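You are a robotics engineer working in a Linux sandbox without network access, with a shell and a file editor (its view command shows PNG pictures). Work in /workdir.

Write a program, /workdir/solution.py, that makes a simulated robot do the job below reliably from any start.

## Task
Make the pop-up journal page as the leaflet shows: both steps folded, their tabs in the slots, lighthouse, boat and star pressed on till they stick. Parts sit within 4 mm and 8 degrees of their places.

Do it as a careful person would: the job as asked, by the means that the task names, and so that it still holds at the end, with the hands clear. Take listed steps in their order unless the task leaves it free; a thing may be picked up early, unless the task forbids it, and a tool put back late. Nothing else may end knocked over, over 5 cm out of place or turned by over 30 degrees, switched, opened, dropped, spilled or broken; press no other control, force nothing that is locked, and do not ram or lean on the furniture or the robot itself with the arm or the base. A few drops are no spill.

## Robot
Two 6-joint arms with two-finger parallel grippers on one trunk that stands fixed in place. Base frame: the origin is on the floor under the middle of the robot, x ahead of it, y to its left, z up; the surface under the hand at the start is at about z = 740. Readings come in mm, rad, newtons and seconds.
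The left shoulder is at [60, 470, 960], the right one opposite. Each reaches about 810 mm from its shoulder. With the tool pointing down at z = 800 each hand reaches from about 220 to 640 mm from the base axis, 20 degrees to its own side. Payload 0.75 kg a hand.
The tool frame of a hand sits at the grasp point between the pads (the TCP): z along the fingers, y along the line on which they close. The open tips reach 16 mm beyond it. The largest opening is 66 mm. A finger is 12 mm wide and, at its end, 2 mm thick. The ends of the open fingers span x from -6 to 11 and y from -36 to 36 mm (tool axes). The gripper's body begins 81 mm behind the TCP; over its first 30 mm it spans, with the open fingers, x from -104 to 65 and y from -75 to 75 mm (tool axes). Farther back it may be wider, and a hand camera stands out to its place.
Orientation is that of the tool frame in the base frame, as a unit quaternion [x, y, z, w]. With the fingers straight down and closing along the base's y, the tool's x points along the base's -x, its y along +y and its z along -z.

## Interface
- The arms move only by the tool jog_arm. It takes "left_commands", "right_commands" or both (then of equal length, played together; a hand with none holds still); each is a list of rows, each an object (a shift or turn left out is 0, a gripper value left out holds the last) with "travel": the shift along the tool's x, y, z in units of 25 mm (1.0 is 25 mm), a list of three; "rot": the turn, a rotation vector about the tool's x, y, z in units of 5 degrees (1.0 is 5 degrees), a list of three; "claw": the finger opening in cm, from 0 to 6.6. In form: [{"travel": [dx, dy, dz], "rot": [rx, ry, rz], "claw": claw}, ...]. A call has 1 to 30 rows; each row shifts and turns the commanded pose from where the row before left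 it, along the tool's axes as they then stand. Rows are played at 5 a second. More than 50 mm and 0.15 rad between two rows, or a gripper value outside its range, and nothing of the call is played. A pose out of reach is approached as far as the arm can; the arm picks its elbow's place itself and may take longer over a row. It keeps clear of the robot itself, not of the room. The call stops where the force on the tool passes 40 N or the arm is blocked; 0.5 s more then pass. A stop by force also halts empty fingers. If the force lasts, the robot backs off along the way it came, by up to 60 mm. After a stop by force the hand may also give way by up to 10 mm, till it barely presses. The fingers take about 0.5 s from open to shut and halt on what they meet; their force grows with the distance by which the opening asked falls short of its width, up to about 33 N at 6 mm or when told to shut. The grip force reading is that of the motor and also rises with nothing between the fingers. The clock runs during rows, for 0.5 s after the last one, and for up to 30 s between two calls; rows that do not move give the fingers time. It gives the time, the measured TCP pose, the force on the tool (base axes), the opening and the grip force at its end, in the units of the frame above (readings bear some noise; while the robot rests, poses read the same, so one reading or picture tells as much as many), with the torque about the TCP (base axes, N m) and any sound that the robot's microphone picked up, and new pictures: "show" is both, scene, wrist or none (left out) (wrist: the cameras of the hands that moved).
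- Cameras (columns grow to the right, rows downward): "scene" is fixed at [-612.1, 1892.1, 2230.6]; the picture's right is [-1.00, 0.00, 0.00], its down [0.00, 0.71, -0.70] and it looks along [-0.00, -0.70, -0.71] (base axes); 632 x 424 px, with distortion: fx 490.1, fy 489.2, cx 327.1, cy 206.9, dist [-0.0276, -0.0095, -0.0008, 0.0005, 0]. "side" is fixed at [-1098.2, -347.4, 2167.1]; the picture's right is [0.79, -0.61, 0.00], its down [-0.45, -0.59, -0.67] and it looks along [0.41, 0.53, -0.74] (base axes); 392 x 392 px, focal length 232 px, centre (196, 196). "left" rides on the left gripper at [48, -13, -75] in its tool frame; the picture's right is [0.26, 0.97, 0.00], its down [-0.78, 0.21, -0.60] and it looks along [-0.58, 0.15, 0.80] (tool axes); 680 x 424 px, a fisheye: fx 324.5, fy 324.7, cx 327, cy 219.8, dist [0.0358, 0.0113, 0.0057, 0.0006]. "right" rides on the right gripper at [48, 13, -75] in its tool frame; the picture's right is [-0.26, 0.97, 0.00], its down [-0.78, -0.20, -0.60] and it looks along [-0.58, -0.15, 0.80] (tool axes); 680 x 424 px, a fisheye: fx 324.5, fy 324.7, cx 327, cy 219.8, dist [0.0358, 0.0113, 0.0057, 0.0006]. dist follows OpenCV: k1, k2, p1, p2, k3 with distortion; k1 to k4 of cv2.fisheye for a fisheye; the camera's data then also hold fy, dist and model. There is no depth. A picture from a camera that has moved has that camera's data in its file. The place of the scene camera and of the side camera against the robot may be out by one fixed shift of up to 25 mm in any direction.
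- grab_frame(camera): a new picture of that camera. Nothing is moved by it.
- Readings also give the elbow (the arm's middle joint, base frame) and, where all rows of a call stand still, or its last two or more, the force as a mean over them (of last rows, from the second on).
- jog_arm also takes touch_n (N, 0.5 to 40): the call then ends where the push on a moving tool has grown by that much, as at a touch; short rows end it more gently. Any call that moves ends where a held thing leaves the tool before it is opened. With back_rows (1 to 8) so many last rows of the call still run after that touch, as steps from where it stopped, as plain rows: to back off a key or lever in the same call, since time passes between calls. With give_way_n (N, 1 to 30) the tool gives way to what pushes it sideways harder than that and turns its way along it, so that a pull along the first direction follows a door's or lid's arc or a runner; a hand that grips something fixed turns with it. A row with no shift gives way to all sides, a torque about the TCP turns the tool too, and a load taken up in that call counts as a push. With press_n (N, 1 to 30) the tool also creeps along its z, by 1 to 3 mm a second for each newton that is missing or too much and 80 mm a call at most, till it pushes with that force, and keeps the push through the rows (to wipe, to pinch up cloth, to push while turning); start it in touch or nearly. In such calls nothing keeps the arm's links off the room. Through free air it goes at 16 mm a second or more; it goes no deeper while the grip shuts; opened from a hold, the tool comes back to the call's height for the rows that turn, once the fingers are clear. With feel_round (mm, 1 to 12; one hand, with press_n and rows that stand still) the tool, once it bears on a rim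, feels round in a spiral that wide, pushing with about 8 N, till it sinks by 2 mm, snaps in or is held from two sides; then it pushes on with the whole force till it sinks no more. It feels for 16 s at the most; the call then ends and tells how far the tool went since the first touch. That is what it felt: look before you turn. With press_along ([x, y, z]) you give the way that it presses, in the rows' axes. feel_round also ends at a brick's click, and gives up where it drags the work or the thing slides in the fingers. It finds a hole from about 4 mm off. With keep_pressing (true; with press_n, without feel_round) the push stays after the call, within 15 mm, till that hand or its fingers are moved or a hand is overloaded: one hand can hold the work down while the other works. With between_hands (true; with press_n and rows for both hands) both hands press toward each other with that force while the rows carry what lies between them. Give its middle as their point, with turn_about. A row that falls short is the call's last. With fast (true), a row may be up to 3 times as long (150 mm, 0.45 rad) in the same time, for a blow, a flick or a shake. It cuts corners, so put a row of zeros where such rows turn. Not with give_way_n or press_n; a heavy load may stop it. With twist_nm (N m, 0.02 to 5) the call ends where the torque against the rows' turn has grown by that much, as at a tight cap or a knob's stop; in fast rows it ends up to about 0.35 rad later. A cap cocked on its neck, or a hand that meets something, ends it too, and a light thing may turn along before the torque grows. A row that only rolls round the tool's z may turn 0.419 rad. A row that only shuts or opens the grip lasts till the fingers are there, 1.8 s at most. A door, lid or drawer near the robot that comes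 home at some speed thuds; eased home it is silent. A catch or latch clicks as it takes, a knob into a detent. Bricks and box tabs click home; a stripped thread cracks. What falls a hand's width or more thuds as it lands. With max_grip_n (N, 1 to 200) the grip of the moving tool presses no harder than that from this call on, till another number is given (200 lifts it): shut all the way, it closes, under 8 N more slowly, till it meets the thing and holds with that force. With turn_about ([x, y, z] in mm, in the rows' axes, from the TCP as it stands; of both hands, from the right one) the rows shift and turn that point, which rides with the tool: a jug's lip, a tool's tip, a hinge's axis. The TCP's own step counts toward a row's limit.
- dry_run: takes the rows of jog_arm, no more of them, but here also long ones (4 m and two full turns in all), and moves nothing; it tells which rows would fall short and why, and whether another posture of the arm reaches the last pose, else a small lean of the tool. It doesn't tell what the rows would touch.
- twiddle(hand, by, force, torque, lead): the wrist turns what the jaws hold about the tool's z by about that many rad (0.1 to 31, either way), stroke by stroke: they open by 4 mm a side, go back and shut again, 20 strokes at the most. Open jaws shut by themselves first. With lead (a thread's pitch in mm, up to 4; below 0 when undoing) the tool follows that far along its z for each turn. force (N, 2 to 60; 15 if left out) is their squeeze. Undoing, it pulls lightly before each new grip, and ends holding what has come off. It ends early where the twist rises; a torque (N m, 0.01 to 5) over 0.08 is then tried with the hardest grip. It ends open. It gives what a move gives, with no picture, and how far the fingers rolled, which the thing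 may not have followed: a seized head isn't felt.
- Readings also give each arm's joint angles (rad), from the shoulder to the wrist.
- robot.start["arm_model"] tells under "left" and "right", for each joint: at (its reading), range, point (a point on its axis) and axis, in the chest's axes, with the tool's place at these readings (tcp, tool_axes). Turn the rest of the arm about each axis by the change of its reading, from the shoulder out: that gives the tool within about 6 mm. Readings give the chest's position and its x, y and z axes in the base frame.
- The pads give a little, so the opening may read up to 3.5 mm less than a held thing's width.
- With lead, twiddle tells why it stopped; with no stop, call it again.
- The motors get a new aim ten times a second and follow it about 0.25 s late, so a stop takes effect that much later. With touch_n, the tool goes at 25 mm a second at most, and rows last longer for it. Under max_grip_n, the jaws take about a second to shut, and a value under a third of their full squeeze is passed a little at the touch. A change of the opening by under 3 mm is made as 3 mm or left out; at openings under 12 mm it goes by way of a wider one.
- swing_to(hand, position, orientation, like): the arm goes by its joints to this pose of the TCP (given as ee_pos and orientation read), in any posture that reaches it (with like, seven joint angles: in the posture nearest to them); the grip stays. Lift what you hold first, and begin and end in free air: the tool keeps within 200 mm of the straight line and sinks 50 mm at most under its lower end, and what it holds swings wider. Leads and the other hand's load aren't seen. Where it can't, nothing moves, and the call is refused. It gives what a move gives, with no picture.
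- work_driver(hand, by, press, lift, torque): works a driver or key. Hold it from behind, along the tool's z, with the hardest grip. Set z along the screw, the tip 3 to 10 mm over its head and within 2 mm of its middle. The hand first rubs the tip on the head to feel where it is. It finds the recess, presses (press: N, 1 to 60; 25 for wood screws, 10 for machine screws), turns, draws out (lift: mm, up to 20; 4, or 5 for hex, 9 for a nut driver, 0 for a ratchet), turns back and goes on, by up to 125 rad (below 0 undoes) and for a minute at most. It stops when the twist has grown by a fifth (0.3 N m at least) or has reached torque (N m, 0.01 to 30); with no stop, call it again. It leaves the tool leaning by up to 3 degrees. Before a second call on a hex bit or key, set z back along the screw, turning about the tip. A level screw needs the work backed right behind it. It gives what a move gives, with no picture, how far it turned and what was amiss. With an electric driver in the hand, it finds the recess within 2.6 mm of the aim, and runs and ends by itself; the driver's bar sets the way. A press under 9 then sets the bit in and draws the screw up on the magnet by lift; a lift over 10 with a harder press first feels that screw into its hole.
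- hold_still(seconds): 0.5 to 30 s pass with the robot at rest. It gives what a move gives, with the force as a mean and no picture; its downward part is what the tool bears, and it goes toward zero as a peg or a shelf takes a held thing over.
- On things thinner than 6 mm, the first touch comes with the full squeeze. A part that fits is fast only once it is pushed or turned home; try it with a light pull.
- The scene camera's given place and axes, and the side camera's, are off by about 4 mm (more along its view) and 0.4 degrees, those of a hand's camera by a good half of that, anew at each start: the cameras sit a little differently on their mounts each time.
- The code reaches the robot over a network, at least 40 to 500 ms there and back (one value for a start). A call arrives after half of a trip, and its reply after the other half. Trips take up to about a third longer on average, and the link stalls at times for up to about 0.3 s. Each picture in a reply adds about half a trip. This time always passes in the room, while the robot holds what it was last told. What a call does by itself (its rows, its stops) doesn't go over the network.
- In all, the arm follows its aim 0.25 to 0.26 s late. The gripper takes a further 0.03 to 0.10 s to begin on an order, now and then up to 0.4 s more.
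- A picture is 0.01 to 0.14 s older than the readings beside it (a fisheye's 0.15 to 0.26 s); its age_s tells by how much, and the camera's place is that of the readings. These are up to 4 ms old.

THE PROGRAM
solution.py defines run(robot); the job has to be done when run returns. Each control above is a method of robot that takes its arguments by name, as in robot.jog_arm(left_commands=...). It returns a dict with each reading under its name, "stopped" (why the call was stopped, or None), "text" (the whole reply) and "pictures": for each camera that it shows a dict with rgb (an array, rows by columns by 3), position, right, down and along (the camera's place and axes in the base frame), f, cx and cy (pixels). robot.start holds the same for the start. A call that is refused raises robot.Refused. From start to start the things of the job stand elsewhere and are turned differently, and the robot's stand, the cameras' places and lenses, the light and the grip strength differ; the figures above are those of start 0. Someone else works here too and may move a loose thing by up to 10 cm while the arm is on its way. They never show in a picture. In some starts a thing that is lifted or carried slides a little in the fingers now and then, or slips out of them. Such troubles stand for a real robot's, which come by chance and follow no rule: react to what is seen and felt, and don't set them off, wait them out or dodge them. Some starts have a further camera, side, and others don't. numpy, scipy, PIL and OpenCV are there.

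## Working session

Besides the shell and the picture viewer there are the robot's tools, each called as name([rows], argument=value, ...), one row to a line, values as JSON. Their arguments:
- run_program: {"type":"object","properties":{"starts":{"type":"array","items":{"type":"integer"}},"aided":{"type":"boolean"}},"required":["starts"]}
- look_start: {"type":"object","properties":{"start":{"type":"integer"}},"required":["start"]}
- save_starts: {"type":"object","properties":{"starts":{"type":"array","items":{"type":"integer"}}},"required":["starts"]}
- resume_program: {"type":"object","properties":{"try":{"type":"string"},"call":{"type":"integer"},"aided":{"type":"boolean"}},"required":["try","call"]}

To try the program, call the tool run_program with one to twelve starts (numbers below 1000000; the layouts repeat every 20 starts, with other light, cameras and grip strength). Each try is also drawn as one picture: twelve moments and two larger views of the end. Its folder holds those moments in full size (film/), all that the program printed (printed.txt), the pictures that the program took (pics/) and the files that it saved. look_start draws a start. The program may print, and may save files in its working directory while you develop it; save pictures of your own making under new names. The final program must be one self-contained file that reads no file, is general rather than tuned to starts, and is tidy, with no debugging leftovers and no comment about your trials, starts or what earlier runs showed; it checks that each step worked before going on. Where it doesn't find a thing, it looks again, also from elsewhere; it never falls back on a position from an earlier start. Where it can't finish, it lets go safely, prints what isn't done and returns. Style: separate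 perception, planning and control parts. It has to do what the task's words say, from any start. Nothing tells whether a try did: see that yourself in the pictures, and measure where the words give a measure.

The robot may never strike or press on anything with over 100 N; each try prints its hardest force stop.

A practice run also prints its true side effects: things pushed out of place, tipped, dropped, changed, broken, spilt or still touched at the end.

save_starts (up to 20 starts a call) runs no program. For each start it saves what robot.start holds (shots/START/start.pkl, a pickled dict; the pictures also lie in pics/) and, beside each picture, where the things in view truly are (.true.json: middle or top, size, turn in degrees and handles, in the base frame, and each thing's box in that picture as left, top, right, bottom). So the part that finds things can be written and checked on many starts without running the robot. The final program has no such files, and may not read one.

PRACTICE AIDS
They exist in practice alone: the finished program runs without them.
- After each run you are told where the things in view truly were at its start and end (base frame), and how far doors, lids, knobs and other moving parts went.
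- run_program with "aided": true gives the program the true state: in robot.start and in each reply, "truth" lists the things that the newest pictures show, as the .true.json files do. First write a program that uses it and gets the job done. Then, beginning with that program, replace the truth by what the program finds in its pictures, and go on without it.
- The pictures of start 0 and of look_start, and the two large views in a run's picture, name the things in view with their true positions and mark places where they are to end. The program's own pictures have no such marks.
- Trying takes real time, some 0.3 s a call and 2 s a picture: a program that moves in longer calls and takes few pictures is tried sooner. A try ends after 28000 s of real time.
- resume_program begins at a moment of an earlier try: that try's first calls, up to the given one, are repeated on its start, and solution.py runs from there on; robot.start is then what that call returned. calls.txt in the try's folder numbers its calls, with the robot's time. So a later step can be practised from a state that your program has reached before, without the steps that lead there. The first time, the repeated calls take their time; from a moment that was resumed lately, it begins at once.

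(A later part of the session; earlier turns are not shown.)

```bash
cd /workdir; ls; ls dev src runs; wc -l src/* dev/*.py; cat src/a_base.py
```

```text
__pycache__
dev
pics
runs
shots
solution.py
src
start0
dev:
a1.py
a2.py
a3.pkl
a3.py
a4.py
a5.py
c1.py
coll.py
dbg.py
e1.py
e10.py
e11.py
e2.py
e3.py
e4.py
e5.py
e6.py
e7.py
e8.py
e9.py
f1.py
f2.py
f3.py
fit0.py
geo.py
kin.py
kin0.py
lib.py
lib0.py
m1.py
m2.pkl
m2.py
mk.sh
mont.py
plot.py
t1.py
t2.py
t3.py
t4.py
t5.py
t6.py
t7.py

runs:
002_start2
003_start2
004_start0
004_start6
005_start6
006_start0
007_start0
008_start0
009_start0
010_start0
011_start0
012_start0

src:
a_base.py
b_vision.py
c_model.py
d_control.py
  150 src/a_base.py
  211 src/b_vision.py
  174 src/c_model.py
  207 src/d_control.py
   16 dev/a1.py
   14 dev/a2.py
   16 dev/a3.py
   28 dev/a4.py
   29 dev/a5.py
   18 dev/c1.py
   28 dev/coll.py
   78 dev/dbg.py
   18 dev/e1.py
   15 dev/e10.py
   19 dev/e11.py
   21 dev/e2.py
   25 dev/e3.py
   26 dev/e4.py
   23 dev/e5.py
   16 dev/e6.py
   14 dev/e7.py
   16 dev/e8.py
   21 dev/e9.py
    9 dev/f1.py
   54 dev/f2.py
   48 dev/f3.py
   53 dev/fit0.py
   29 dev/geo.py
   26 dev/kin.py
   15 dev/kin0.py
   15 dev/lib.py
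   54 dev/lib0.py
    6 dev/m1.py
   29 dev/m2.py
   16 dev/mont.py
   18 dev/plot.py
   10 dev/t1.py
   12 dev/t2.py
   19 dev/t3.py
   13 dev/t4.py
   12 dev/t5.py
   12 dev/t6.py
    7 dev/t7.py
 1640 total
"""Makes the pop-up journal page: folds both steps, then sticks on lighthouse, boat and star.

Lengths are in mm.  Work is planned in the kit frame: its origin is the middle of the page's
top face, x runs from the page toward the flat strips, y to the left and z up.
"""
import math
from dataclasses import dataclass

import cv2
import numpy as np
from scipy.ndimage import gaussian_filter1d, map_coordinates
from scipy.spatial.transform import Rotation

# ======================================================================================
# Geometry
# ======================================================================================

X, Y, Z = np.eye(3)


class Trouble(Exception):
    """A step did not work out."""


def vec(*values):
    return np.array(values, float)


def unit(v):
    return v / np.linalg.norm(v, axis=-1, keepdims=True)


def turn(rotvec):
    """Rotation matrix of a rotation vector (rad)."""
    angle = math.sqrt(rotvec[0] ** 2 + rotvec[1] ** 2 + rotvec[2] ** 2)
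    if angle < 1e-12:
        return np.eye(3)
    x, y, z = rotvec / angle
    k = np.array([[0, -z, y], [z, 0, -x], [-y, x, 0]])
    return np.eye(3) + math.sin(angle) * k + (1 - math.cos(angle)) * k @ k


def about(axis, degrees):
    return turn(axis * math.radians(degrees))


def rotvec_of(matrix):
    return Rotation.from_matrix(matrix).as_rotvec()


def squared_up(matrix):
    u, _, vt = np.linalg.svd(matrix)
    return u @ vt


class Pose:
    """A rigid placement: origin p and axes R."""

    def __init__(self, p=(0, 0, 0), R=np.eye(3)):
        self.p, self.R = np.array(p, float), R

    def __matmul__(self, other):
        return Pose(self.p + self.R @ other.p, self.R @ other.R)

    def inverse(self):
        return Pose(-self.R.T @ self.p, self.R.T)

    def apply(self, points):
        return np.asarray(points, float) @ self.R.T + self.p

    def shifted(self, shift):
        return Pose(self.p + shift, self.R)

    def nudged(self, change):
        """Shifted by change[:3] and turned about its own origin by change[3:]."""
        return Pose(self.p + change[:3], turn(change[3:6]) @ self.R)

    def minus(self, other):
        """The nudge that takes other to this pose."""
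        return np.concatenate([self.p - other.p, rotvec_of(self.R @ other.R.T)])


def solve(residuals, x, steps, rounds=5):
    """Gauss-Newton with numeric slopes.  Returns the solution and its information matrix."""
    x = np.array(x, float)
    for _ in range(rounds):
        r = residuals(x)
        slopes = np.array([(residuals(x + s * e) - r) / s for s, e in zip(steps, np.eye(len(x)))]).T
        information = slopes.T @ slopes
        change = np.linalg.solve(information, slopes.T @ r)
        x -= change
        if change @ information @ change < 1e-2:
            break
    return x, information


def softened(r, scale):
    """Residuals whose squares grow only slowly beyond scale, so that strays count little."""
    return np.sign(r) * scale * np.sqrt(np.log1p((r / scale) ** 2))


# ======================================================================================
# The kit and the hand
# ======================================================================================

CARD = 1.6                      # thickness of the strips
MAT_Z = -2.5
HINGE_X, HINGE_Z = 70.0, -0.9   # the crease between the page and a strip
PAGE_HALF = (70.0, 115.0)
MAT_X, MAT_Y = (-82.0, 238.0), (-330.0, 330.0)
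SLOT_HALF = (1.85, 14.0)
TAB_HALF, TAB_LENGTH, SHOULDER_GAP = 12.5, 3.0, 2.0
STAR_PLACE = (-30.0, 62.0)
STAR_HALF = 20.5                # half the side of each of the star's two squares


@dataclass(frozen=True)
class Step:
    name: str
    y: float
    half_width: float
    height: float
    depth: float
    hand: str

    @property
    def side(self):
        """Sign of y at the strip's outer edge."""
        return 1.0 if self.hand == "left" else -1.0

    @property
    def slot_x(self):
        return HINGE_X - self.depth

    @property
    def face_length(self):
        return self.height - SHOULDER_GAP

    @property
    def flat_end(self):
        return HINGE_X + self.height + self.depth + self.face_length


TALL = Step("tall step", 58.0, 34.0, 52.0, 38.0, "left")
LOW = Step("low step", -52.0, 36.0, 38.0, 52.0, "right")
STEPS = (TALL, LOW)

TIP = Pose((3.7, 0.0, 15.4))    # middle of the shut fingertips, in the tool frame
TIP_HALF = 4.9
FULL_OPENING = 66.0
```

```bash
cd /workdir; cat src/b_vision.py
```

```text
# ======================================================================================
# Perception
# ======================================================================================

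OTHER, MAT, PAPER, WOOD, DARK = range(5)


class Picture:
    """A hand camera's picture, with its fisheye lens and each pixel's material."""

    def __init__(self, data):
        self.rgb = np.asarray(data["rgb"]).astype(np.float32)
        self.focal = vec(data["f"], data.get("fy", data["f"]))
        self.centre = vec(data["cx"], data["cy"])
        self.dist = np.asarray(data["dist"], float)
        self.read_pose = Pose(data["position"],
                              squared_up(np.column_stack([data["right"], data["down"], data["along"]])))
        self.grey = self.rgb.mean(axis=2)
        self.material = self._materials()
        self.pose = None        # the camera in the kit frame, once known

    def _materials(self):
        """Sorts pixels by colour, judged against the green mat so that the light doesn't matter."""
        log = np.log(cv2.GaussianBlur(self.rgb, (0, 0), 1.0) + 4)
        green = log[..., 1] - 0.5 * (log[..., 0] + log[..., 2])
        cool = log[..., 2] - log[..., 0]
        level = log[..., 2]
        seed = (green > 0.09) & (cool > -0.05) & (log[..., 1] > math.log(55))
        material = np.full(green.shape, OTHER, np.uint8)
        if seed.sum() < 500:
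            self.green = self.cool = self.level = np.zeros_like(green)
            return material
        mat_green = np.median(green[seed])
        self.green, self.cool = green - mat_green, cool - np.median(cool[seed])
        self.level = level - np.median(level[seed])
        material[(self.green < -0.09) & (self.cool > -0.3) & (self.level > 0.2)] = PAPER
        material[(self.cool < -0.3) & (self.level > -0.4)] = WOOD
        material[(self.green < -0.08) & (self.level < -0.4)] = DARK
        material[(self.green > -0.07) & (self.cool > -0.2) & (self.level > -0.7)] = MAT
        return material

    def _bend(self, angle):
        a2, k = angle * angle, self.dist
        return 1 + a2 * (k[0] + a2 * (k[1] + a2 * (k[2] + a2 * k[3])))

    def project(self, points, pose=None):
        pose = pose or self.pose
        local = (np.asarray(points, float) - pose.p) @ pose.R
        radius = np.hypot(local[..., 0], local[..., 1]) + 1e-9
        angle = np.arctan2(radius, local[..., 2])
        return local[..., :2] * (angle * self._bend(angle) / radius)[..., None] * self.focal + self.centre

    def inside(self, pixels, margin=3):
        rows, columns = self.grey.shape
        u, v = pixels[..., 0], pixels[..., 1]
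        return (u >= margin) & (u < columns - 1 - margin) & (v >= margin) & (v < rows - 1 - margin)

    def sample(self, image, pixels):
        return map_coordinates(image, [pixels[..., 1], pixels[..., 0]], order=1, mode="nearest")

    def material_at(self, pixels):
        rows, columns = self.grey.shape
        u = np.clip(np.rint(pixels[..., 0]).astype(int), 0, columns - 1)
        v = np.clip(np.rint(pixels[..., 1]).astype(int), 0, rows - 1)
        return np.where(self.inside(pixels, 1), self.material[v, u], OTHER)


class Edges:
    """Points along model edges.  Seen from the camera, an edge's bright side is on its left."""

    def __init__(self):
        self.points, self.along, self.kinds = [], [], []

    def add(self, corners, kind, spacing=4.0):
        corners = np.asarray(corners, float)
        for a, b in zip(corners[:-1], corners[1:]):
            count = max(1, int(np.linalg.norm(b - a) / spacing))
            for i in range(count):
                self.points.append(a + (b - a) * (i + 0.5) / count)
                self.along.append(unit(b - a))
                self.kinds.append(kind)
        return self

    def add_flat(self, corners, z, kind, spacing=4.0):
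        return self.add([(x, y, z) for x, y in corners], kind, spacing)


def kit_edges(flat_steps):
    """The edges of the mat, the page, its slots and the strips that still lie flat."""
    edges = Edges()
    px, py = PAGE_HALF
    edges.add_flat([(px, -py), (px, py), (-px, py), (-px, -py), (px, -py)], 0.0, "paper")
    (x0, x1), (y0, y1) = MAT_X, MAT_Y
    edges.add_flat([(x0, y0), (x0, y1), (x1, y1), (x1, y0), (x0, y0)], MAT_Z, "mat", 10.0)
    for step in STEPS:
        y, w, x, end = step.y, step.half_width, step.slot_x, step.flat_end
        sx, sy = SLOT_HALF
        edges.add_flat([(x - sx, y - sy + 1), (x - sx, y + sy - 1)], 0.0, "slot", 2.0)
        edges.add_flat([(x + sx, y + sy - 1), (x + sx, y - sy + 1)], 0.0, "slot", 2.0)
        edges.add_flat([(x - 1, y + sy), (x + 1, y + sy)], 0.0, "slot", 1.0)
        edges.add_flat([(x + 1, y - sy), (x - 1, y - sy)], 0.0, "slot", 1.0)
        if step in flat_steps:
            edges.add_flat([(px, y - w), (end, y - w), (end, y - TAB_HALF)], -0.15, "paper")
            edges.add_flat([(end, y + TAB_HALF), (end, y + w), (px, y + w)], -0.15, "paper")
    return edges


def match_edges(picture, pose, edges, reach):
    """Finds each edge point in the picture within reach px of where pose puts it.

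    Returns which were found, their pixels and the edges' normals there.
    """
    points, kinds = np.array(edges.points), np.array(edges.kinds)[:, None]
    pixels = picture.project(points, pose)
    tangent = unit(picture.project(points + 0.1 * np.array(edges.along), pose) - pixels + 1e-9)
    normal = np.column_stack([tangent[:, 1], -tangent[:, 0]])
    offsets = np.arange(-reach - 6, reach + 6.01, 0.5)
    line = pixels[:, None] + offsets[None, :, None] * normal[:, None]
    slope = gaussian_filter1d(picture.sample(picture.grey, line), 1.5, axis=1, order=1)
    material = picture.material_at(line)

    def beside(px, *wanted):
        return np.isin(np.roll(material, -int(2 * px), axis=1), wanted)

    fitting = (kinds == "paper") & beside(2.5, PAPER) & (beside(-3, MAT) | beside(-5, MAT))
    fitting |= (kinds == "mat") & beside(3, WOOD) & beside(-3, MAT)
    fitting |= (kinds == "slot") & beside(5, PAPER) & (reach < 5)
    fitting |= (kinds == "finger") & beside(3, PAPER, MAT, WOOD) & beside(-3, DARK)
    fitting &= (np.abs(offsets) <= reach) & picture.inside(line) & (slope > 2)
    fitting &= (slope >= np.roll(slope, 1, axis=1)) & (slope >= np.roll(slope, -1, axis=1))
    score = np.where(fitting, slope * np.exp(-0.5 * (offsets / reach) ** 2), 0)
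    rows, best = np.arange(len(points)), score.argmax(axis=1)
    found = (score[rows, best] > 0) & ((points - pose.p) @ pose.R[:, 2] > 5)
    before, peak, after = slope[rows, best - 1], slope[rows, best], slope[rows, best + 1]
    fraction = np.clip(0.5 * (before - after) / np.minimum(before - 2 * peak + after, -1e-6), -0.5, 0.5)
    return found, pixels + (offsets[best] + 0.5 * fraction)[:, None] * normal, normal


@dataclass
class Fit:
    pose: Pose
    information: np.ndarray     # of a nudge of the pose, from the picture alone
    support: int                # edge points that lie on the model


POSE_STEPS = vec(0.01, 0.01, 0.01, 1e-4, 1e-4, 1e-4)


def fit_camera(picture, guess, edges, reaches, spread):
    """Moves the camera from guess (good to about spread) till the model's edges lie on the picture's."""
    points, change = np.array(edges.points), np.zeros(6)
    for reach in reaches:
        found, pixels, normal = match_edges(picture, guess.nudged(change), edges, reach)
        scale = max(0.4, reach / 6)

        def misses(c):
            return ((picture.project(points[found], guess.nudged(c)) - pixels[found]) * normal[found]).sum(axis=1)

        change, information = solve(
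            lambda c: np.concatenate([softened(misses(c), scale) / (1.5 * scale), c / spread]), change, POSE_STEPS)
    return Fit(guess.nudged(change), information - np.diag(spread ** -2.0), int((np.abs(misses(change)) < 0.7).sum()))


def finger_edges(opening):
    """The fingers' outlines near their tips, in the tool frame."""
    edges = Edges()
    for sign in (1, -1):
        mirror = vec(1, sign, 1)
        front, back = (TIP.p + (d * TIP_HALF, opening / 2, 0) for d in (1, -1))
        outer = front + (0, 2.34, 0)
        outer_way, back_way = vec(0.204, 0.42, -1), vec(-0.356, 0.098, -1)
        for line in ([outer + 20 * outer_way, outer + 2 * outer_way], [back + 3 * back_way, back + 40 * back_way],
                     [front - (2, 0, 0), back + (2, 0, 0)]):
            edges.add((np.array(line) * mirror)[::-sign], "finger", 1.5)
    return edges


def find_kit(picture, table_z):
    """The kit's rough pose in the base frame, from anywhere in a picture, trusting the camera's reading."""
    cell, half = 5.0, 450.0
    axis = np.arange(-half, half, cell)
    origin = picture.read_pose.p[:2] + (100, 0)
    gx, gy = np.meshgrid(axis, axis, indexing="ij")
    ground = np.stack([gx + origin[0], gy + origin[1], np.full_like(gx, table_z)], axis=-1)
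    seen = picture.material_at(picture.project(ground, picture.read_pose))
    seen[(ground - picture.read_pose.p) @ picture.read_pose.R[:, 2] < 20] = OTHER
    pad = 70
    layers = [np.pad((seen == m).astype(np.float32), pad) for m in (MAT, PAPER, WOOD)]
    tx, ty = np.meshgrid(*[np.arange(-pad, pad + 1) * cell] * 2, indexing="ij")
    best = (-np.inf, None)
    for yaw in range(-45, 46, 3):
        x, y, _ = np.tensordot(about(Z, -yaw), np.stack([tx, ty, 0 * tx]), 1)
        board = (x > MAT_X[0]) & (x < MAT_X[1]) & (y > MAT_Y[0]) & (y < MAT_Y[1])
        paper = (np.abs(x) < PAGE_HALF[0]) & (np.abs(y) < PAGE_HALF[1])
        for step in STEPS:
            paper |= (x > 0) & (x < step.flat_end) & (np.abs(y - step.y) < step.half_width)
        weights = (1.5 * board - 3.5 * paper, 3.0 * paper - 1.0 * board, -1.0 * board)
        score = sum(cv2.matchTemplate(layer, w.astype(np.float32), cv2.TM_CCORR) for layer, w in zip(layers, weights))
        i, j = np.unravel_index(score.argmax(), score.shape)
        if score[i, j] > best[0]:
            best = (score[i, j], Pose(ground[i, j], about(Z, yaw)))
    return best[1]


def locate(picture, flat_steps, table_z):
    """Places a picture against the kit without any earlier knowledge of where the kit is."""
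    kit = find_kit(picture, table_z)
    return fit_camera(picture, kit.inverse() @ picture.read_pose, kit_edges(flat_steps),
                      (40, 28, 18, 10, 6, 4, 2.5), vec(20, 20, 15, 0.08, 0.08, 0.08))
```

```bash
cd /workdir; cat src/c_model.py src/d_control.py
```

```text
# ======================================================================================
# The arm's model, learnt from the pictures
# ======================================================================================

JOINTS = [0, 1, 3, 4, 5, 6]     # of the seven readings; the third is no joint


class Kinematics:
    """The arm as its readings have it, in the base frame."""

    def __init__(self, start, hand):
        model, chest = start["arm_model"][hand], Pose(start["chest position"], np.array(start["chest axes"]).T)
        self.rest = np.array(model["at"])[JOINTS]
        self.limits = np.array(model["range"])[JOINTS]
        self.points = chest.apply(np.array(model["point"])[JOINTS])
        self.axes = unit(np.array(model["axis"])[JOINTS]) @ chest.R.T
        self.tool = chest @ Pose(model["tcp"], squared_up(np.array(model["tool_axes"]).T))

    def chain(self, q):
        """The tool's pose, and a point on and the direction of each joint's axis."""
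        p, R = np.zeros(3), np.eye(3)
        points, axes = np.empty((6, 3)), np.empty((6, 3))
        for k in range(6):
            points[k], axes[k] = R @ self.points[k] + p, R @ self.axes[k]
            R = R @ turn((q[k] - self.rest[k]) * self.axes[k])
            p = points[k] - R @ self.points[k]
        return Pose(p, R) @ self.tool, points, axes

    def pose(self, q):
        return self.chain(q)[0]

    def jacobian(self, q):
        tool, points, axes = self.chain(q)
        return tool, np.vstack([np.cross(axes, tool.p - points).T, axes.T])

    def joints(self, pose, near):
        """The joint angles for a pose, or None where it is out of reach."""
        q, weights = near.copy(), vec(1, 1, 1, 200, 200, 200)
        for _ in range(60):
            tool, jacobian = self.jacobian(q)
            error, jacobian = pose.minus(tool) * weights, jacobian * weights[:, None]
            if np.abs(error).max() < 0.01:
                return q
            change = np.linalg.solve(jacobian.T @ jacobian + 2 * np.eye(6), jacobian.T @ error)
            q += change * min(1.0, 0.3 / np.abs(change).max())
        return None

    def joints_read(self, q, pose):
        """Blends the rounded joint readings with the finer reading of the tool's pose."""
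        weights = 1 / vec(0.1, 0.1, 0.1, 1e-3, 1e-3, 1e-3)
        tool, jacobian = self.jacobian(q)
        jacobian = jacobian * weights[:, None]
        return q + np.linalg.solve(jacobian.T @ jacobian + np.eye(6) / 8e-4 ** 2,
                                   jacobian.T @ (pose.minus(tool) * weights))

    def weight_torques(self, q):
        """Roughly what the links' weight puts on each joint (N m)."""
        tool, points, axes = self.chain(q)
        places = np.array([(points[1] + points[2]) / 2, (points[2] + points[3]) / 2, (points[3] + points[4]) / 2,
                           points[5], tool.apply((-10, 0, -125))])
        masses = vec(0.9, 0.35, 0.41, 0.2, 0.6)
        levers = np.array([masses[k:] @ (places[k:] - points[j]) for j, k in enumerate((0, 0, 1, 2, 3, 4))])
        return -9.81e-3 * (levers[:, 1] * axes[:, 0] - levers[:, 0] * axes[:, 1])


@dataclass
class Sighting:
    """Where a picture put the camera while the joints read q."""
    q: np.ndarray
    weight: np.ndarray          # torques of the links' weight
    ways: np.ndarray            # the way each joint had last moved
    camera: Pose
    root: np.ndarray            # square root of the information


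class Calibration:
    """Maps joint readings to the hand's true pose in the kit frame.

    It learns the kit's place, each joint's offset, gain, sag and play, and the camera's seat.
    """
    KIT, OFFSET, GAIN, SAG, PLAY, SEAT = (slice(6 * k, 6 * k + 6) for k in range(6))
    SPREAD = np.concatenate([
        vec(60, 60, 20, 0.005, 0.005, 0.15), vec(0.03, 0.025, 0.03, 0.06, 0.04, 0.06), np.full(6, 0.005),
        1e-3 * vec(0.1, 0.7, 1.5, 5, 5, 5), 1e-3 * vec(0.3, 0.3, 0.4, 1.5, 0.8, 1.2),
        vec(2.5, 1.5, 3.5, 0.004, 0.004, 0.004)])
    SCATTER = vec(0.2, 0.2, 0.2, 1.2e-3, 1.2e-3, 1.2e-3)    # of a sighting about the model

    def __init__(self, kinematics, kit, seat):
        self.kinematics, self.base, self.seat = kinematics, kit.inverse(), seat
        self.values = np.zeros(len(self.SPREAD))
        self.covariance = np.diag(self.SPREAD ** 2)
        self.sightings, self.seat_fits = [], []

    def _base(self, values):
        return Pose(values[0:3], turn(values[3:6])) @ self.base

    def _joint_errors(self, values, q, weight, ways):
        return (values[self.OFFSET] + values[self.GAIN] * (q - self.kinematics.rest)
                + values[self.SAG] * weight + values[self.PLAY] * ways)

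    def _tool(self, values, q, weight, ways):
        return self._base(values) @ self.kinematics.pose(q + self._joint_errors(values, q, weight, ways))

    def _camera(self, values, q, weight, ways):
        return self._tool(values, q, weight, ways) @ self.seat.nudged(values[self.SEAT])

    def kit(self):
        """The kit's pose in the base frame."""
        return self._base(self.values).inverse()

    def tip(self, q, ways=0):
        return self._tool(self.values, q, self.kinematics.weight_torques(q), ways) @ TIP

    def camera(self, q, ways=0):
        return self._camera(self.values, q, self.kinematics.weight_torques(q), ways)

    def camera_on_tip(self):
        return TIP.inverse() @ self.seat.nudged(self.values[self.SEAT])

    def camera_spread(self, q):
        """How far off camera(q) may be, as a nudge."""
        weight = self.kinematics.weight_torques(q)
        camera = self._camera(self.values, q, weight, 0)
        slopes = np.array([self._camera(self.values + step, q, weight, 0).minus(camera)
                           for step in np.diag(self.SPREAD * 1e-3)]).T / (self.SPREAD * 1e-3)
        return np.sqrt(np.diag(slopes @ self.covariance @ slopes.T) + self.SCATTER ** 2)

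    def joints(self, tip, near):
        """The joint readings at which the fingertips truly have this pose, or None."""
        errors = self._joint_errors(self.values, near, self.kinematics.weight_torques(near), 0)
        true = self.kinematics.joints(self.kit() @ tip @ TIP.inverse(), near + errors)
        if true is None:
            return None
        q = true - errors
        return true - self._joint_errors(self.values, q, self.kinematics.weight_torques(q), 0)

    @classmethod
    def _root(cls, information):
        covariance = np.linalg.inv(information + np.diag(vec(1e-4, 1e-4, 1e-4, 1, 1, 1))) + np.diag(cls.SCATTER ** 2)
        return np.linalg.cholesky(np.linalg.inv(covariance)).T

    def add_seat(self, fit):
        """Takes in where the fingers' outlines put the camera on the hand."""
        self.seat_fits.append((fit.pose, self._root(fit.information)))

    def add(self, q, ways, fit):
        self.sightings.append(Sighting(q, self.kinematics.weight_torques(q), ways, fit.pose, self._root(fit.information)))
        self.refit()

    def refit(self):
        def residuals(values):
            parts = [values / self.SPREAD]
            for s in self.sightings:
                miss = s.root @ self._camera(values, s.q, s.weight, s.ways).minus(s.camera)
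                parts.append(miss if len(self.sightings) < 5 else softened(miss, 2.5))
            parts += [root @ self.seat.nudged(values[self.SEAT]).minus(pose) for pose, root in self.seat_fits]
            return np.concatenate(parts)

        self.values, information = solve(residuals, self.values, self.SPREAD * 1e-3, rounds=3)
        self.covariance = np.linalg.inv(information)


class Servos:
    """How far each joint's command must lead it (rad) for its weight, its friction and a push."""
    STIFFNESS = vec(43, 265, 227, 78, 37, 10.4)             # N m per rad
    SAG = 1e-3 * vec(0, -2.55, -4.8, 0, 0, 0)               # per N m of weight
    FRICTION = 1e-3 * vec(4.4, 4.0, 8.7, 3.4, 2.7, 6.2)
    LOAD_FRICTION = 1e-3 * vec(0, 1.1, 0, 0, 0, 0)          # per N m of weight

    @classmethod
    def lead(cls, weight, ways, torques):
        return cls.SAG * weight + ways * (cls.FRICTION + cls.LOAD_FRICTION * np.abs(weight)) + torques / cls.STIFFNESS


# ======================================================================================
# Control
# ======================================================================================

ROW_SHIFT, ROW_TURN, CALL_ROWS = 25.0, math.radians(5), 30     # units and size of a jog_arm call
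LEAST_ELBOW = 0.42              # rad; straighter than this the arm is at the end of its reach
LEAST_WRIST = 0.12
MOST_BIAS = vec(4, 4, 4, 0.02, 0.02, 0.02)      # learnt from one move
TABLE_Z = 750.0                 # about the page's height in the base frame


class Arm:
    """One arm, moved by the true pose of its fingertips in the kit frame."""

    def __init__(self, robot, hand):
        self.robot, self.hand = robot, hand
        self.kinematics = Kinematics(robot.start, hand)
        self.calibration = None
        self.ways = np.zeros(6)
        self.read(robot.start)
        self.command = self.read_pose       # what the robot has been told, in its own terms
        self.goal = self.q                  # the joint readings that are wanted
        self.bias = np.zeros(6)             # what the commands lack beyond the servos' model
        self.push = np.zeros(3)             # the force that the fingertips are to exert
        self.seat = self.read_pose.inverse() @ Picture(robot.start["pictures"][hand]).read_pose

    # ---- readings

    def read(self, reply):
        def value(name):
            return np.array(reply[f"{self.hand}_{name}"], float)

        self.read_pose = Pose(value("ee_pos"), Rotation.from_quat(value("orientation")).as_matrix())
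        self.q = self.kinematics.joints_read(value("joint angles")[JOINTS], self.read_pose)
        self.force = value("contact_force")
        self.opening = float(value("grip_width"))
        self.reply = reply

    @property
    def tip(self):
        return self.calibration.tip(self.q, self.ways)

    @property
    def aim(self):
        """Where the fingertips are meant to be."""
        return self.calibration.tip(self.goal)

    # ---- paths, as lists of joint readings, one for each row

    def usable(self, q):
        low, high = self.kinematics.limits.T
        return (q is not None and q[2] > LEAST_ELBOW and q[4] > LEAST_WRIST
                and bool(np.all((q > low + 0.05) & (q < high - 0.05))))

    def posture(self, tip):
        """The joint readings for a pose of the fingertips, with the wrist bent the usual way."""
        seed = self.kinematics.rest.copy()
        seed[[1, 2, 3, 4]] = 0.5, 1.2, 0.0, 1.3
        for roll in (0.0, 2.0, -2.0):
            seed[5] = roll
            q = self.calibration.joints(tip, seed)
            if q is not None:
                if q[4] < 0:
                    q[[3, 4, 5]] = q[3] + math.pi, -q[4], q[5] + math.pi
                q = self.calibration.joints(tip, (q + math.pi) % (2 * math.pi) - math.pi)
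                if self.usable(q):
                    return q
        return None

    def line(self, tips, speed, spin=30.0, start=None):
        """A path straight through poses of the fingertips, at mm and degrees a second."""
        q = self.goal if start is None else start
        here, path = self.calibration.tip(q), []
        for tip in tips:
            change = tip.minus(here)
            rows = max(1, math.ceil(5 * max(np.linalg.norm(change[:3]) / speed,
                                            math.degrees(np.linalg.norm(change[3:])) / spin)))
            for k in range(1, rows + 1):
                q = self.calibration.joints(here.nudged(change * k / rows), q)
                if not self.usable(q):
                    raise Trouble(f"the {self.hand} arm can't reach {tip.p.round()}")
                path.append(q)
            here = tip
        return path

    def sweep(self, q, start=None):
        """A path on which the joints turn evenly to q."""
        start = self.goal if start is None else start
        poses = [self.kinematics.pose(start + (q - start) * k / 10) for k in range(11)]
        steps = np.array([b.minus(a) for a, b in zip(poses, poses[1:])])
        rows = math.ceil(10 * max(np.linalg.norm(steps[:, :3], axis=1).max() / 25,
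                                  np.linalg.norm(steps[:, 3:], axis=1).max() / 0.11, 0.1))
        return [start + (q - start) * k / rows for k in range(1, rows + 1)]

    # ---- playing paths

    def _row(self, command):
        local = self.command.inverse() @ command
        self.command = command
        return {"travel": (local.p / ROW_SHIFT).tolist(), "rot": (rotvec_of(local.R) / ROW_TURN).tolist()}

    def rows(self, path, push):
        """The rows for a path, over which the fingertips' push changes evenly to the one given."""
        rows, reached = [], self.goal.copy()
        for k, q in enumerate(path, 1):
            moving = np.abs(q - reached) > 5e-4
            self.ways[moving], reached[moving] = np.sign(q - reached)[moving], q[moving]
            tool, points, axes = self.kinematics.chain(q)
            force = self.calibration.kit().R @ (self.push + (push - self.push) * k / len(path))
            torques = 1e-3 * np.cross(axes, tool.apply(TIP.p) - points) @ force
            lead = Servos.lead(self.kinematics.weight_torques(q), self.ways, torques)
            rows.append(self._row(self.kinematics.pose(q + lead).nudged(self.bias)))
        self.goal, self.push = path[-1], push
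        return rows

    def play(self, rows, **options):
        for first in range(0, len(rows), CALL_ROWS):
            reply = self.robot.jog_arm(**{f"{self.hand}_commands": rows[first:first + CALL_ROWS]}, **options)
            self.read(reply)
            if reply["stopped"]:
                raise Trouble(f"the {self.hand} arm was stopped: {reply['stopped']}")

    def follow(self, path, push=(0, 0, 0), opening=None, free=False, **options):
        """Plays a path.  In free air the arm learns its bias from where it comes to rest."""
        rows = self.rows(path, vec(*push)) + [{}]
        if opening is not None:
            rows[0]["claw"] = opening / 10
        self.play(rows, **options)
        if free:
            self.bias += 0.5 * np.clip(self.kinematics.pose(self.goal).minus(self.read_pose), -MOST_BIAS, MOST_BIAS)

    def restart(self):
        """Tells the robot anew where the hand is to be, so that its command is known."""
        pose = self.read_pose.shifted((0, 0, 10))
        self.read(self.robot.swing_to(hand=self.hand, position=pose.p.tolist(),
                                      orientation=Rotation.from_matrix(pose.R).as_quat().tolist()))
        self.command, self.goal, self.push = pose, self.q, np.zeros(3)

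    def settle(self, within=1.0, axes=(1, 1, 1), tries=8):
        """Makes up, in free air, for what the last move fell short or overshot by."""
        aim, goal = self.aim, self.goal
        for k in range(tries):
            if np.linalg.norm((self.tip.p - aim.p) * axes) < within * (1 + k / tries):
                return
            self.goal = self.q
            self.follow([goal], free=True)

    def move(self, *tips, speed=80.0, spin=30.0, **options):
        self.follow(self.line(tips, speed, spin), **options)

    def swing(self, tip, **options):
        q = self.posture(tip)
        if q is None:
            raise Trouble(f"the {self.hand} arm can't reach {tip.p.round()}")
        self.follow(self.sweep(q), free=True, **options)

    def grip(self, opening, force=None):
        options = {} if force is None else {"max_grip_n": force}
        self.play([{"claw": opening / 10}, {}], **options)

    # ---- the hand's camera

    def snap(self):
        """A picture at rest, placed by the calibration."""
        before = self.q
        self.play([{}], show="wrist")
        if np.abs(self.q - before).max() > 2.5e-3:
            self.play([{}, {}], show="wrist")
        picture = Picture(self.reply["pictures"][self.hand])
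        if self.calibration:
            picture.pose = self.calibration.camera(self.q, self.ways)
        return picture

    def look(self, flat_steps, learn=True):
        """A picture placed by the kit's edges in it, which also teaches the calibration."""
        picture = self.snap()
        spread = self.calibration.camera_spread(self.q)
        doubt = 3 * (spread[3:].max() + spread[:3].max() / 150) * picture.focal[0]
        reaches = [r for r in (40, 28, 18, 10, 6) if r < 1.5 * doubt] + [4, 2.5]
        fit = fit_camera(picture, picture.pose, kit_edges(flat_steps), reaches, 4 * spread)
        picture.support = fit.support
        if fit.support >= 25:
            picture.pose = fit.pose
            if learn:
                self.calibration.add(self.q, self.ways.copy(), fit)
        return picture

    def orient(self, picture, flat_steps):
        """Starts the calibration from a picture taken at the present pose.  Tells whether the kit was in it."""
        fit = locate(picture, flat_steps, TABLE_Z)
        if fit.support < 100:
            return False
        kit = picture.read_pose @ fit.pose.inverse()
        level = Pose((*kit.p[:2], TABLE_Z), about(Z, math.degrees(rotvec_of(kit.R)[2])))
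        self.calibration = Calibration(self.kinematics, level, self.seat)
        self.find_fingers(picture)
        self.calibration.add(self.q, self.ways.copy(), fit)
        return True

    def find_fingers(self, picture):
        seat = self.seat.nudged(self.calibration.values[Calibration.SEAT])
        fit = fit_camera(picture, seat, finger_edges(self.opening), (16, 10, 6, 3, 2), Calibration.SPREAD[Calibration.SEAT])
        if fit.support >= 40:
            self.calibration.add_seat(fit)
        return fit
```

```bash
cd /workdir; cat dev/mk.sh dev/dbg.py dev/coll.py dev/lib.py dev/e9.py dev/e11.py
```

```text
#!/bin/bash
# usage: mk.sh experiment.py
cd /workdir; cat src/[a-e]_*.py dev/dbg.py dev/coll.py dev/$1 > solution.py; python3 -m py_compile solution.py


import pickle, os, time
np.set_printoptions(precision=1, suppress=True, linewidth=200)
class Rec:
    def __init__(s, robot): s.robot=robot; s.start=robot.start; s.Refused=robot.Refused; s.log=[('start',{},robot.start,None)]; s.n=0
    def __getattr__(s, name):
        def call(**kw):
            r=getattr(s.robot,name)(**kw); s.n+=1; s.last=r
            s.log.append((name,kw,r,None)); return r
        return call
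    def dump(s): pickle.dump(s.log,open('log.pkl','wb'))
_out=[]
def note(*a): _out.append(' '.join(str(x) for x in a).replace('  ',' ').replace('  ',' ').replace('[ ','['))
def flush(): open('notes.txt','w').write('\n'.join(_out)+'\n')
def truth(r):
    T={t['name']:t for t in r.get('truth') or []}
    return [[T.get(f'pop-up page {s} step {p}',{}).get('now') for p in ('back','top','face')] for s in ('tall','low')]
def state(a,tag=''):
    m=a.tip.minus(a.aim)
    note(tag,'#%d'%(a.robot.n+CALL0),a.hand[0],'tip',a.tip.p,'miss',m[:3],'F',a.force,'w',a.opening,truth(a.reply))
CALL0=0
def run(robot):
    robot=Rec(robot)
    try: body(robot)
    except Exception as e:
        import traceback; note(traceback.format_exc()); print(traceback.format_exc()[-600:])
    finally: robot.dump(); flush()
def hand_pose(p, azimuth, lean, roll=0.0):
    R=about(Z,azimuth)@about(Y,-lean)@np.diag([-1.,1,-1])@about(Z,roll)
    return Pose(p,R)

def checkpoint(name,robot,obj):
    class P(pickle.Pickler):
        def persistent_id(s,o): return 'robot' if o is robot else None
        def reducer_override(s,o):
            if isinstance(o,type) and o.__name__ in globals() and globals()[o.__name__] is o and o.__module__==__name__: return (eval,('__import__("builtins")._G["%s"]'%o.__name__,))
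            return NotImplemented
    with open(name+'.ck','wb') as f: P(f).dump((robot.n+CALL0,obj))
    note('checkpoint',name,robot.n+CALL0); print('checkpoint',name,robot.n+CALL0)
def restore(run,name,robot):
    global CALL0
    import builtins; builtins._G=globals()
    class U(pickle.Unpickler):
        def persistent_load(s,p): return robot
    CALL0,obj=U(open(f'/workdir/runs/{run}/{name}.ck','rb')).load(); return obj
_k=[0]
def shot(a,tag=''):
    p=a.snap(); _k[0]+=1; cv2.imwrite('p%02d.png'%_k[0],p.rgb[::-1,::-1,::-1].astype(np.uint8)); state(a,tag+' p%02d'%_k[0]); return p
def setup(robot):
    arms={h:Arm(robot,h) for h in ('left','right')}
    for h,a in arms.items(): assert a.orient(Picture(robot.start['pictures'][h]),STEPS)
    for a in arms.values(): a.restart()
    return arms
def looks(a,poses,flat=STEPS):
    for t in poses:
        a.swing(t); pred=a.calibration.camera(a.q,a.ways)
        pic=a.look(flat); d=pic.pose.minus(pred); note('   look',pic.support,d[:3],np.degrees(d[3:])); 
        if len(a.calibration.seat_fits)<3: a.find_fingers(pic)
def rectify(p,frame,u,v,ur,vr,res=0.5):
    U,V=np.meshgrid(np.arange(ur[0],ur[1],res),np.arange(vr[1],vr[0],-res))
    P=frame.apply(U[...,None]*u+V[...,None]*v); uv=p.project(P).astype(np.float32)
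    im=cv2.remap(p.rgb,uv[...,0],uv[...,1],cv2.INTER_CUBIC).clip(0,255).astype(np.uint8)
    im[(np.abs(U%20)<res/2)&(V%4<2)|(np.abs(V%20)<res/2)&(U%4<2)]=(255,0,0); im[(np.abs(U)<res/2)|(np.abs(V)<res/2)]=(0,255,255)
    return im[...,::-1]
def placed(R,feature,point): return Pose(vec(*point)-R@vec(*feature),R)
def chain(step,angles):
    pts=[vec(HINGE_X,0,HINGE_Z)]; th=0
    for a,l in zip(angles,(step.height,step.depth,step.face_length)):
        th+=math.radians(a); u=vec(math.cos(th),0,math.sin(th)); pts.append(pts[-1]+l*u)
    return pts,u,vec(-u[2],0,u[0])
def fork(step,angles,az,lean,w,sg,s=38,depth=15,theta=None):
    pts,u,n=chain(step,angles); E=pts[2]+s*u+(0,step.y+step.side*step.half_width,0)
    if theta is not None: n=vec(-math.sin(math.radians(theta)),0,math.cos(math.radians(theta)))
    d=hand_pose((0,0,0),az,lean).R[:,2]; y=unit(-sg*n+sg*(n@d)*d); R=np.column_stack([np.cross(y,d),y,d])
    mis=n@d
    feature=(0,sg*(w/2+0.1*depth),-depth) if mis<0 else (0,sg*(w/2+depth*mis/math.sqrt(1-mis*mis)),-depth)
    return placed(R,feature,E)
def _box(x0,x1,y0,y1,h0,h1,n=10):
    g=np.stack(np.meshgrid(*[np.linspace(a,b,int((b-a)/n)+2) for a,b in((x0,x1),(y0,y1),(-h1,-h0))],indexing='ij'),-1)
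    m=np.ones(g.shape[:3],bool); m[1:-1,1:-1,1:-1]=False; return g[m]
def hand_points(w):
    P={}; H=[0,55,68,90]
    F=[]
    for h in np.arange(0,91,4.):
        x0,x1,y0,y1=[np.interp(h,H,v) for v in([-5,-26,-33,-28],[6,17,21,13],[0,5,6,8],[2.5,26,27,28])]
        for sg in(1,-1):
            F+=[(x,sg*(w/2+y),-h) for x in np.linspace(x0,x1,4) for y in(y0,y1)]
    P['finger']=np.array(F); P['rail']=_box(-42,25,-75,75,92,120); P['cam']=_box(25,61,-25,25,85,110); P['bracket']=_box(-115,-40,-27,27,110,160)
    P['wrist']=np.array([(42*math.cos(a),42*math.sin(a),-h) for a in np.arange(0,6.28,.4) for h in range(120,250,12)])
    return P
OBST={'lighthouse':((46,199,-3),(56,241,92)),'lhold':((36,190,-3),(64,250,12)),'star':((119,191,-3),(177,249,30)),'boat':((44,-254,-3),(52,-186,66)),'bhold':((34,-255,-3),(62,-185,12))}
def boxdist(P,lo,hi):
    d=np.maximum(np.array(lo)-P,P-np.array(hi)); return np.linalg.norm(np.maximum(d,0),axis=1)+np.minimum(d.max(1),0)
def clearance(tip,w,obst=OBST,extra={}):
    out=[]
    for n,P in hand_points(w).items():
        P=tip.apply(P)
        if n!='finger': out.append((P[:,2].min()+2.5,n,'mat'))
        for o,(lo,hi) in {**obst,**extra}.items(): out.append((boxdist(P,lo,hi).min(),n,o))
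        d=np.maximum.reduce([(250-P[:,0])*0.89+(P[:,2]+11)*0.454,np.abs(P[:,1])-237,P[:,2]-256]); out.append((d.min(),n,'leaflet'))
    d,a,b=min(out); return round(float(d)),a,b
def hands_apart(t1,w1,t2,w2):
    from scipy.spatial import cKDTree
    A=t1.apply(np.vstack(list(hand_points(w1).values()))); B=t2.apply(np.vstack(list(hand_points(w2).values())))
    return round(float(cKDTree(A).query(B)[0].min()))
import glob,pickle
exec(''.join(open(f).read() for f in sorted(glob.glob('/workdir/src/[a-e]_*.py'))))
np.set_printoptions(precision=2, suppress=True, linewidth=200)
def save(f,im): cv2.imwrite(f,np.ascontiguousarray(im[...,::-1]))
def pics_of(run):
    log=pickle.load(open(f'/workdir/runs/{run}/log.pkl','rb')); out=[]
    for k,(n,kw,r,_) in enumerate(log):
        for h in ('left','right'):
            if h in (r.get('pictures') or {}): out.append((k,h,r))
    return out
exec(open('/workdir/dev/dbg.py').read()); exec(open('/workdir/dev/coll.py').read())
LAYOUTS={0:(252,30),2:(352,30),6:(302,-20),9:(252,-70),13:(352,-20)}
def fake_arm(h,centre,z=750.8):
    class Rb: start=pickle.load(open('/workdir/shots/0/start.pkl','rb'))
    a=Arm(Rb,h); a.calibration=Calibration(a.kinematics,Pose((*centre,z)),a.seat); return a
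def body(robot):
    arms=setup(robot); L,R=arms['left'],arms['right']
    L.swing(hand_pose((30,330,250),0,0))
    looks(R,[hand_pose((20,-60,120),0,0),hand_pose((100,-90,100),90,30),hand_pose((30,0,60),90,30)])
    R.swing(hand_pose((30,-330,250),0,0))
    looks(L,[hand_pose((20,60,120),0,0),hand_pose((100,90,100),-90,30),hand_pose((170,80,60),-90,35,-20)])
    R.swing(hand_pose((25,-10,60),90,30))
    RR=hand_pose((0,0,0),90,30).R
    R.move(placed(RR,(4.9,0,0),(25,0,8)),free=True); state(R); R.settle(); state(R); R.move(placed(RR,(4.9,0,0),(25,0,-1)),speed=15); state(R); R.follow([R.goal]*3,push=(0,0,-10)); state(R,'hold')
    RL=hand_pose((0,0,0),-90,38,-20).R
    def at(x,z,y=82): return placed(RL,(4.9,33,0),(x,y,z))
    def st(tag): shot(L,tag); note('      ',L.tip.apply((4.9,33,0)))
    L.move(at(215,5),free=True); state(L); L.settle(); st('above')
    L.move(at(215,-2),speed=10,push=(0,0,-3)); st('down'); 
    checkpoint('down',robot,arms)
    L.move(at(210,-2),speed=5,push=(-3,0,-3)); st('push')
    for x,z in ((210,0),(210,3),(209,8),(206,15),(202,22),(197,30),(190,40),(180,50)):
        L.move(at(x,z),speed=10,push=(-3,0,0) if z<10 else (-1,0,0)); st('lift')
    shot(R)
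    checkpoint('up',robot,arms)
    L.move(at(220,50),speed=20); st('off'); shot(R)
def body(robot):
    arms=restore('010_start0','up',robot); L,R=arms['left'],arms['right']
    RL=hand_pose((0,0,0),-90,36,-20).R
    def at(x,z,y=82): return placed(RL,(4.9,33,0),(x,y,z))
    def st(tag): shot(L,tag); note('      ',L.tip.apply((4.9,33,0)),clearance(L.tip,66),hands_apart(L.tip,66,R.tip,66))
    def on(ang):
        pts,u,n=chain(TALL,ang); p=pts[3]-0.8*n+(vec(0,0,-6) if sum(ang)<90 else -8*u); return at(p[0],p[2])
    RR=hand_pose((0,0,0),90,42).R
    R.move(R.aim.shifted((0,0,15)),speed=15); R.move(placed(RR,(4.9,0,0),(25,-25,10)),free=True); R.move(placed(RR,(4.9,0,0),(25,-25,0)),speed=15); R.follow([R.goal]*3,push=(0,0,-10)); state(R,'hold')
    L.move(at(216,30),at(216,5),free=True); L.settle()
    L.move(at(216,-1),speed=10,push=(0,0,-2)); st('down')
    L.move(at(209,-1),speed=10,push=(-1,0,-1)); st('push')
    L.move(on((4,5,5)),speed=10,push=(-1.5,0,0)); st('lift')
    for ang in ((12,10,7),(25,19,11),(40,30,17),(55,42,22),(70,55,28),(85,68,35),(90,85,45)):
        L.move(on(ang),speed=25,push=(-0.7,0,0)); st(str(ang))
    checkpoint('over',robot,arms); shot(R)
    for ang in ((85,68,35),(70,55,28),(55,42,22),(40,30,17),(25,19,11),(12,10,7)):
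        L.move(on(ang),speed=30); st(str(ang))
    L.move(L.aim.shifted((10,20,40))); st('out'); shot(R)
```

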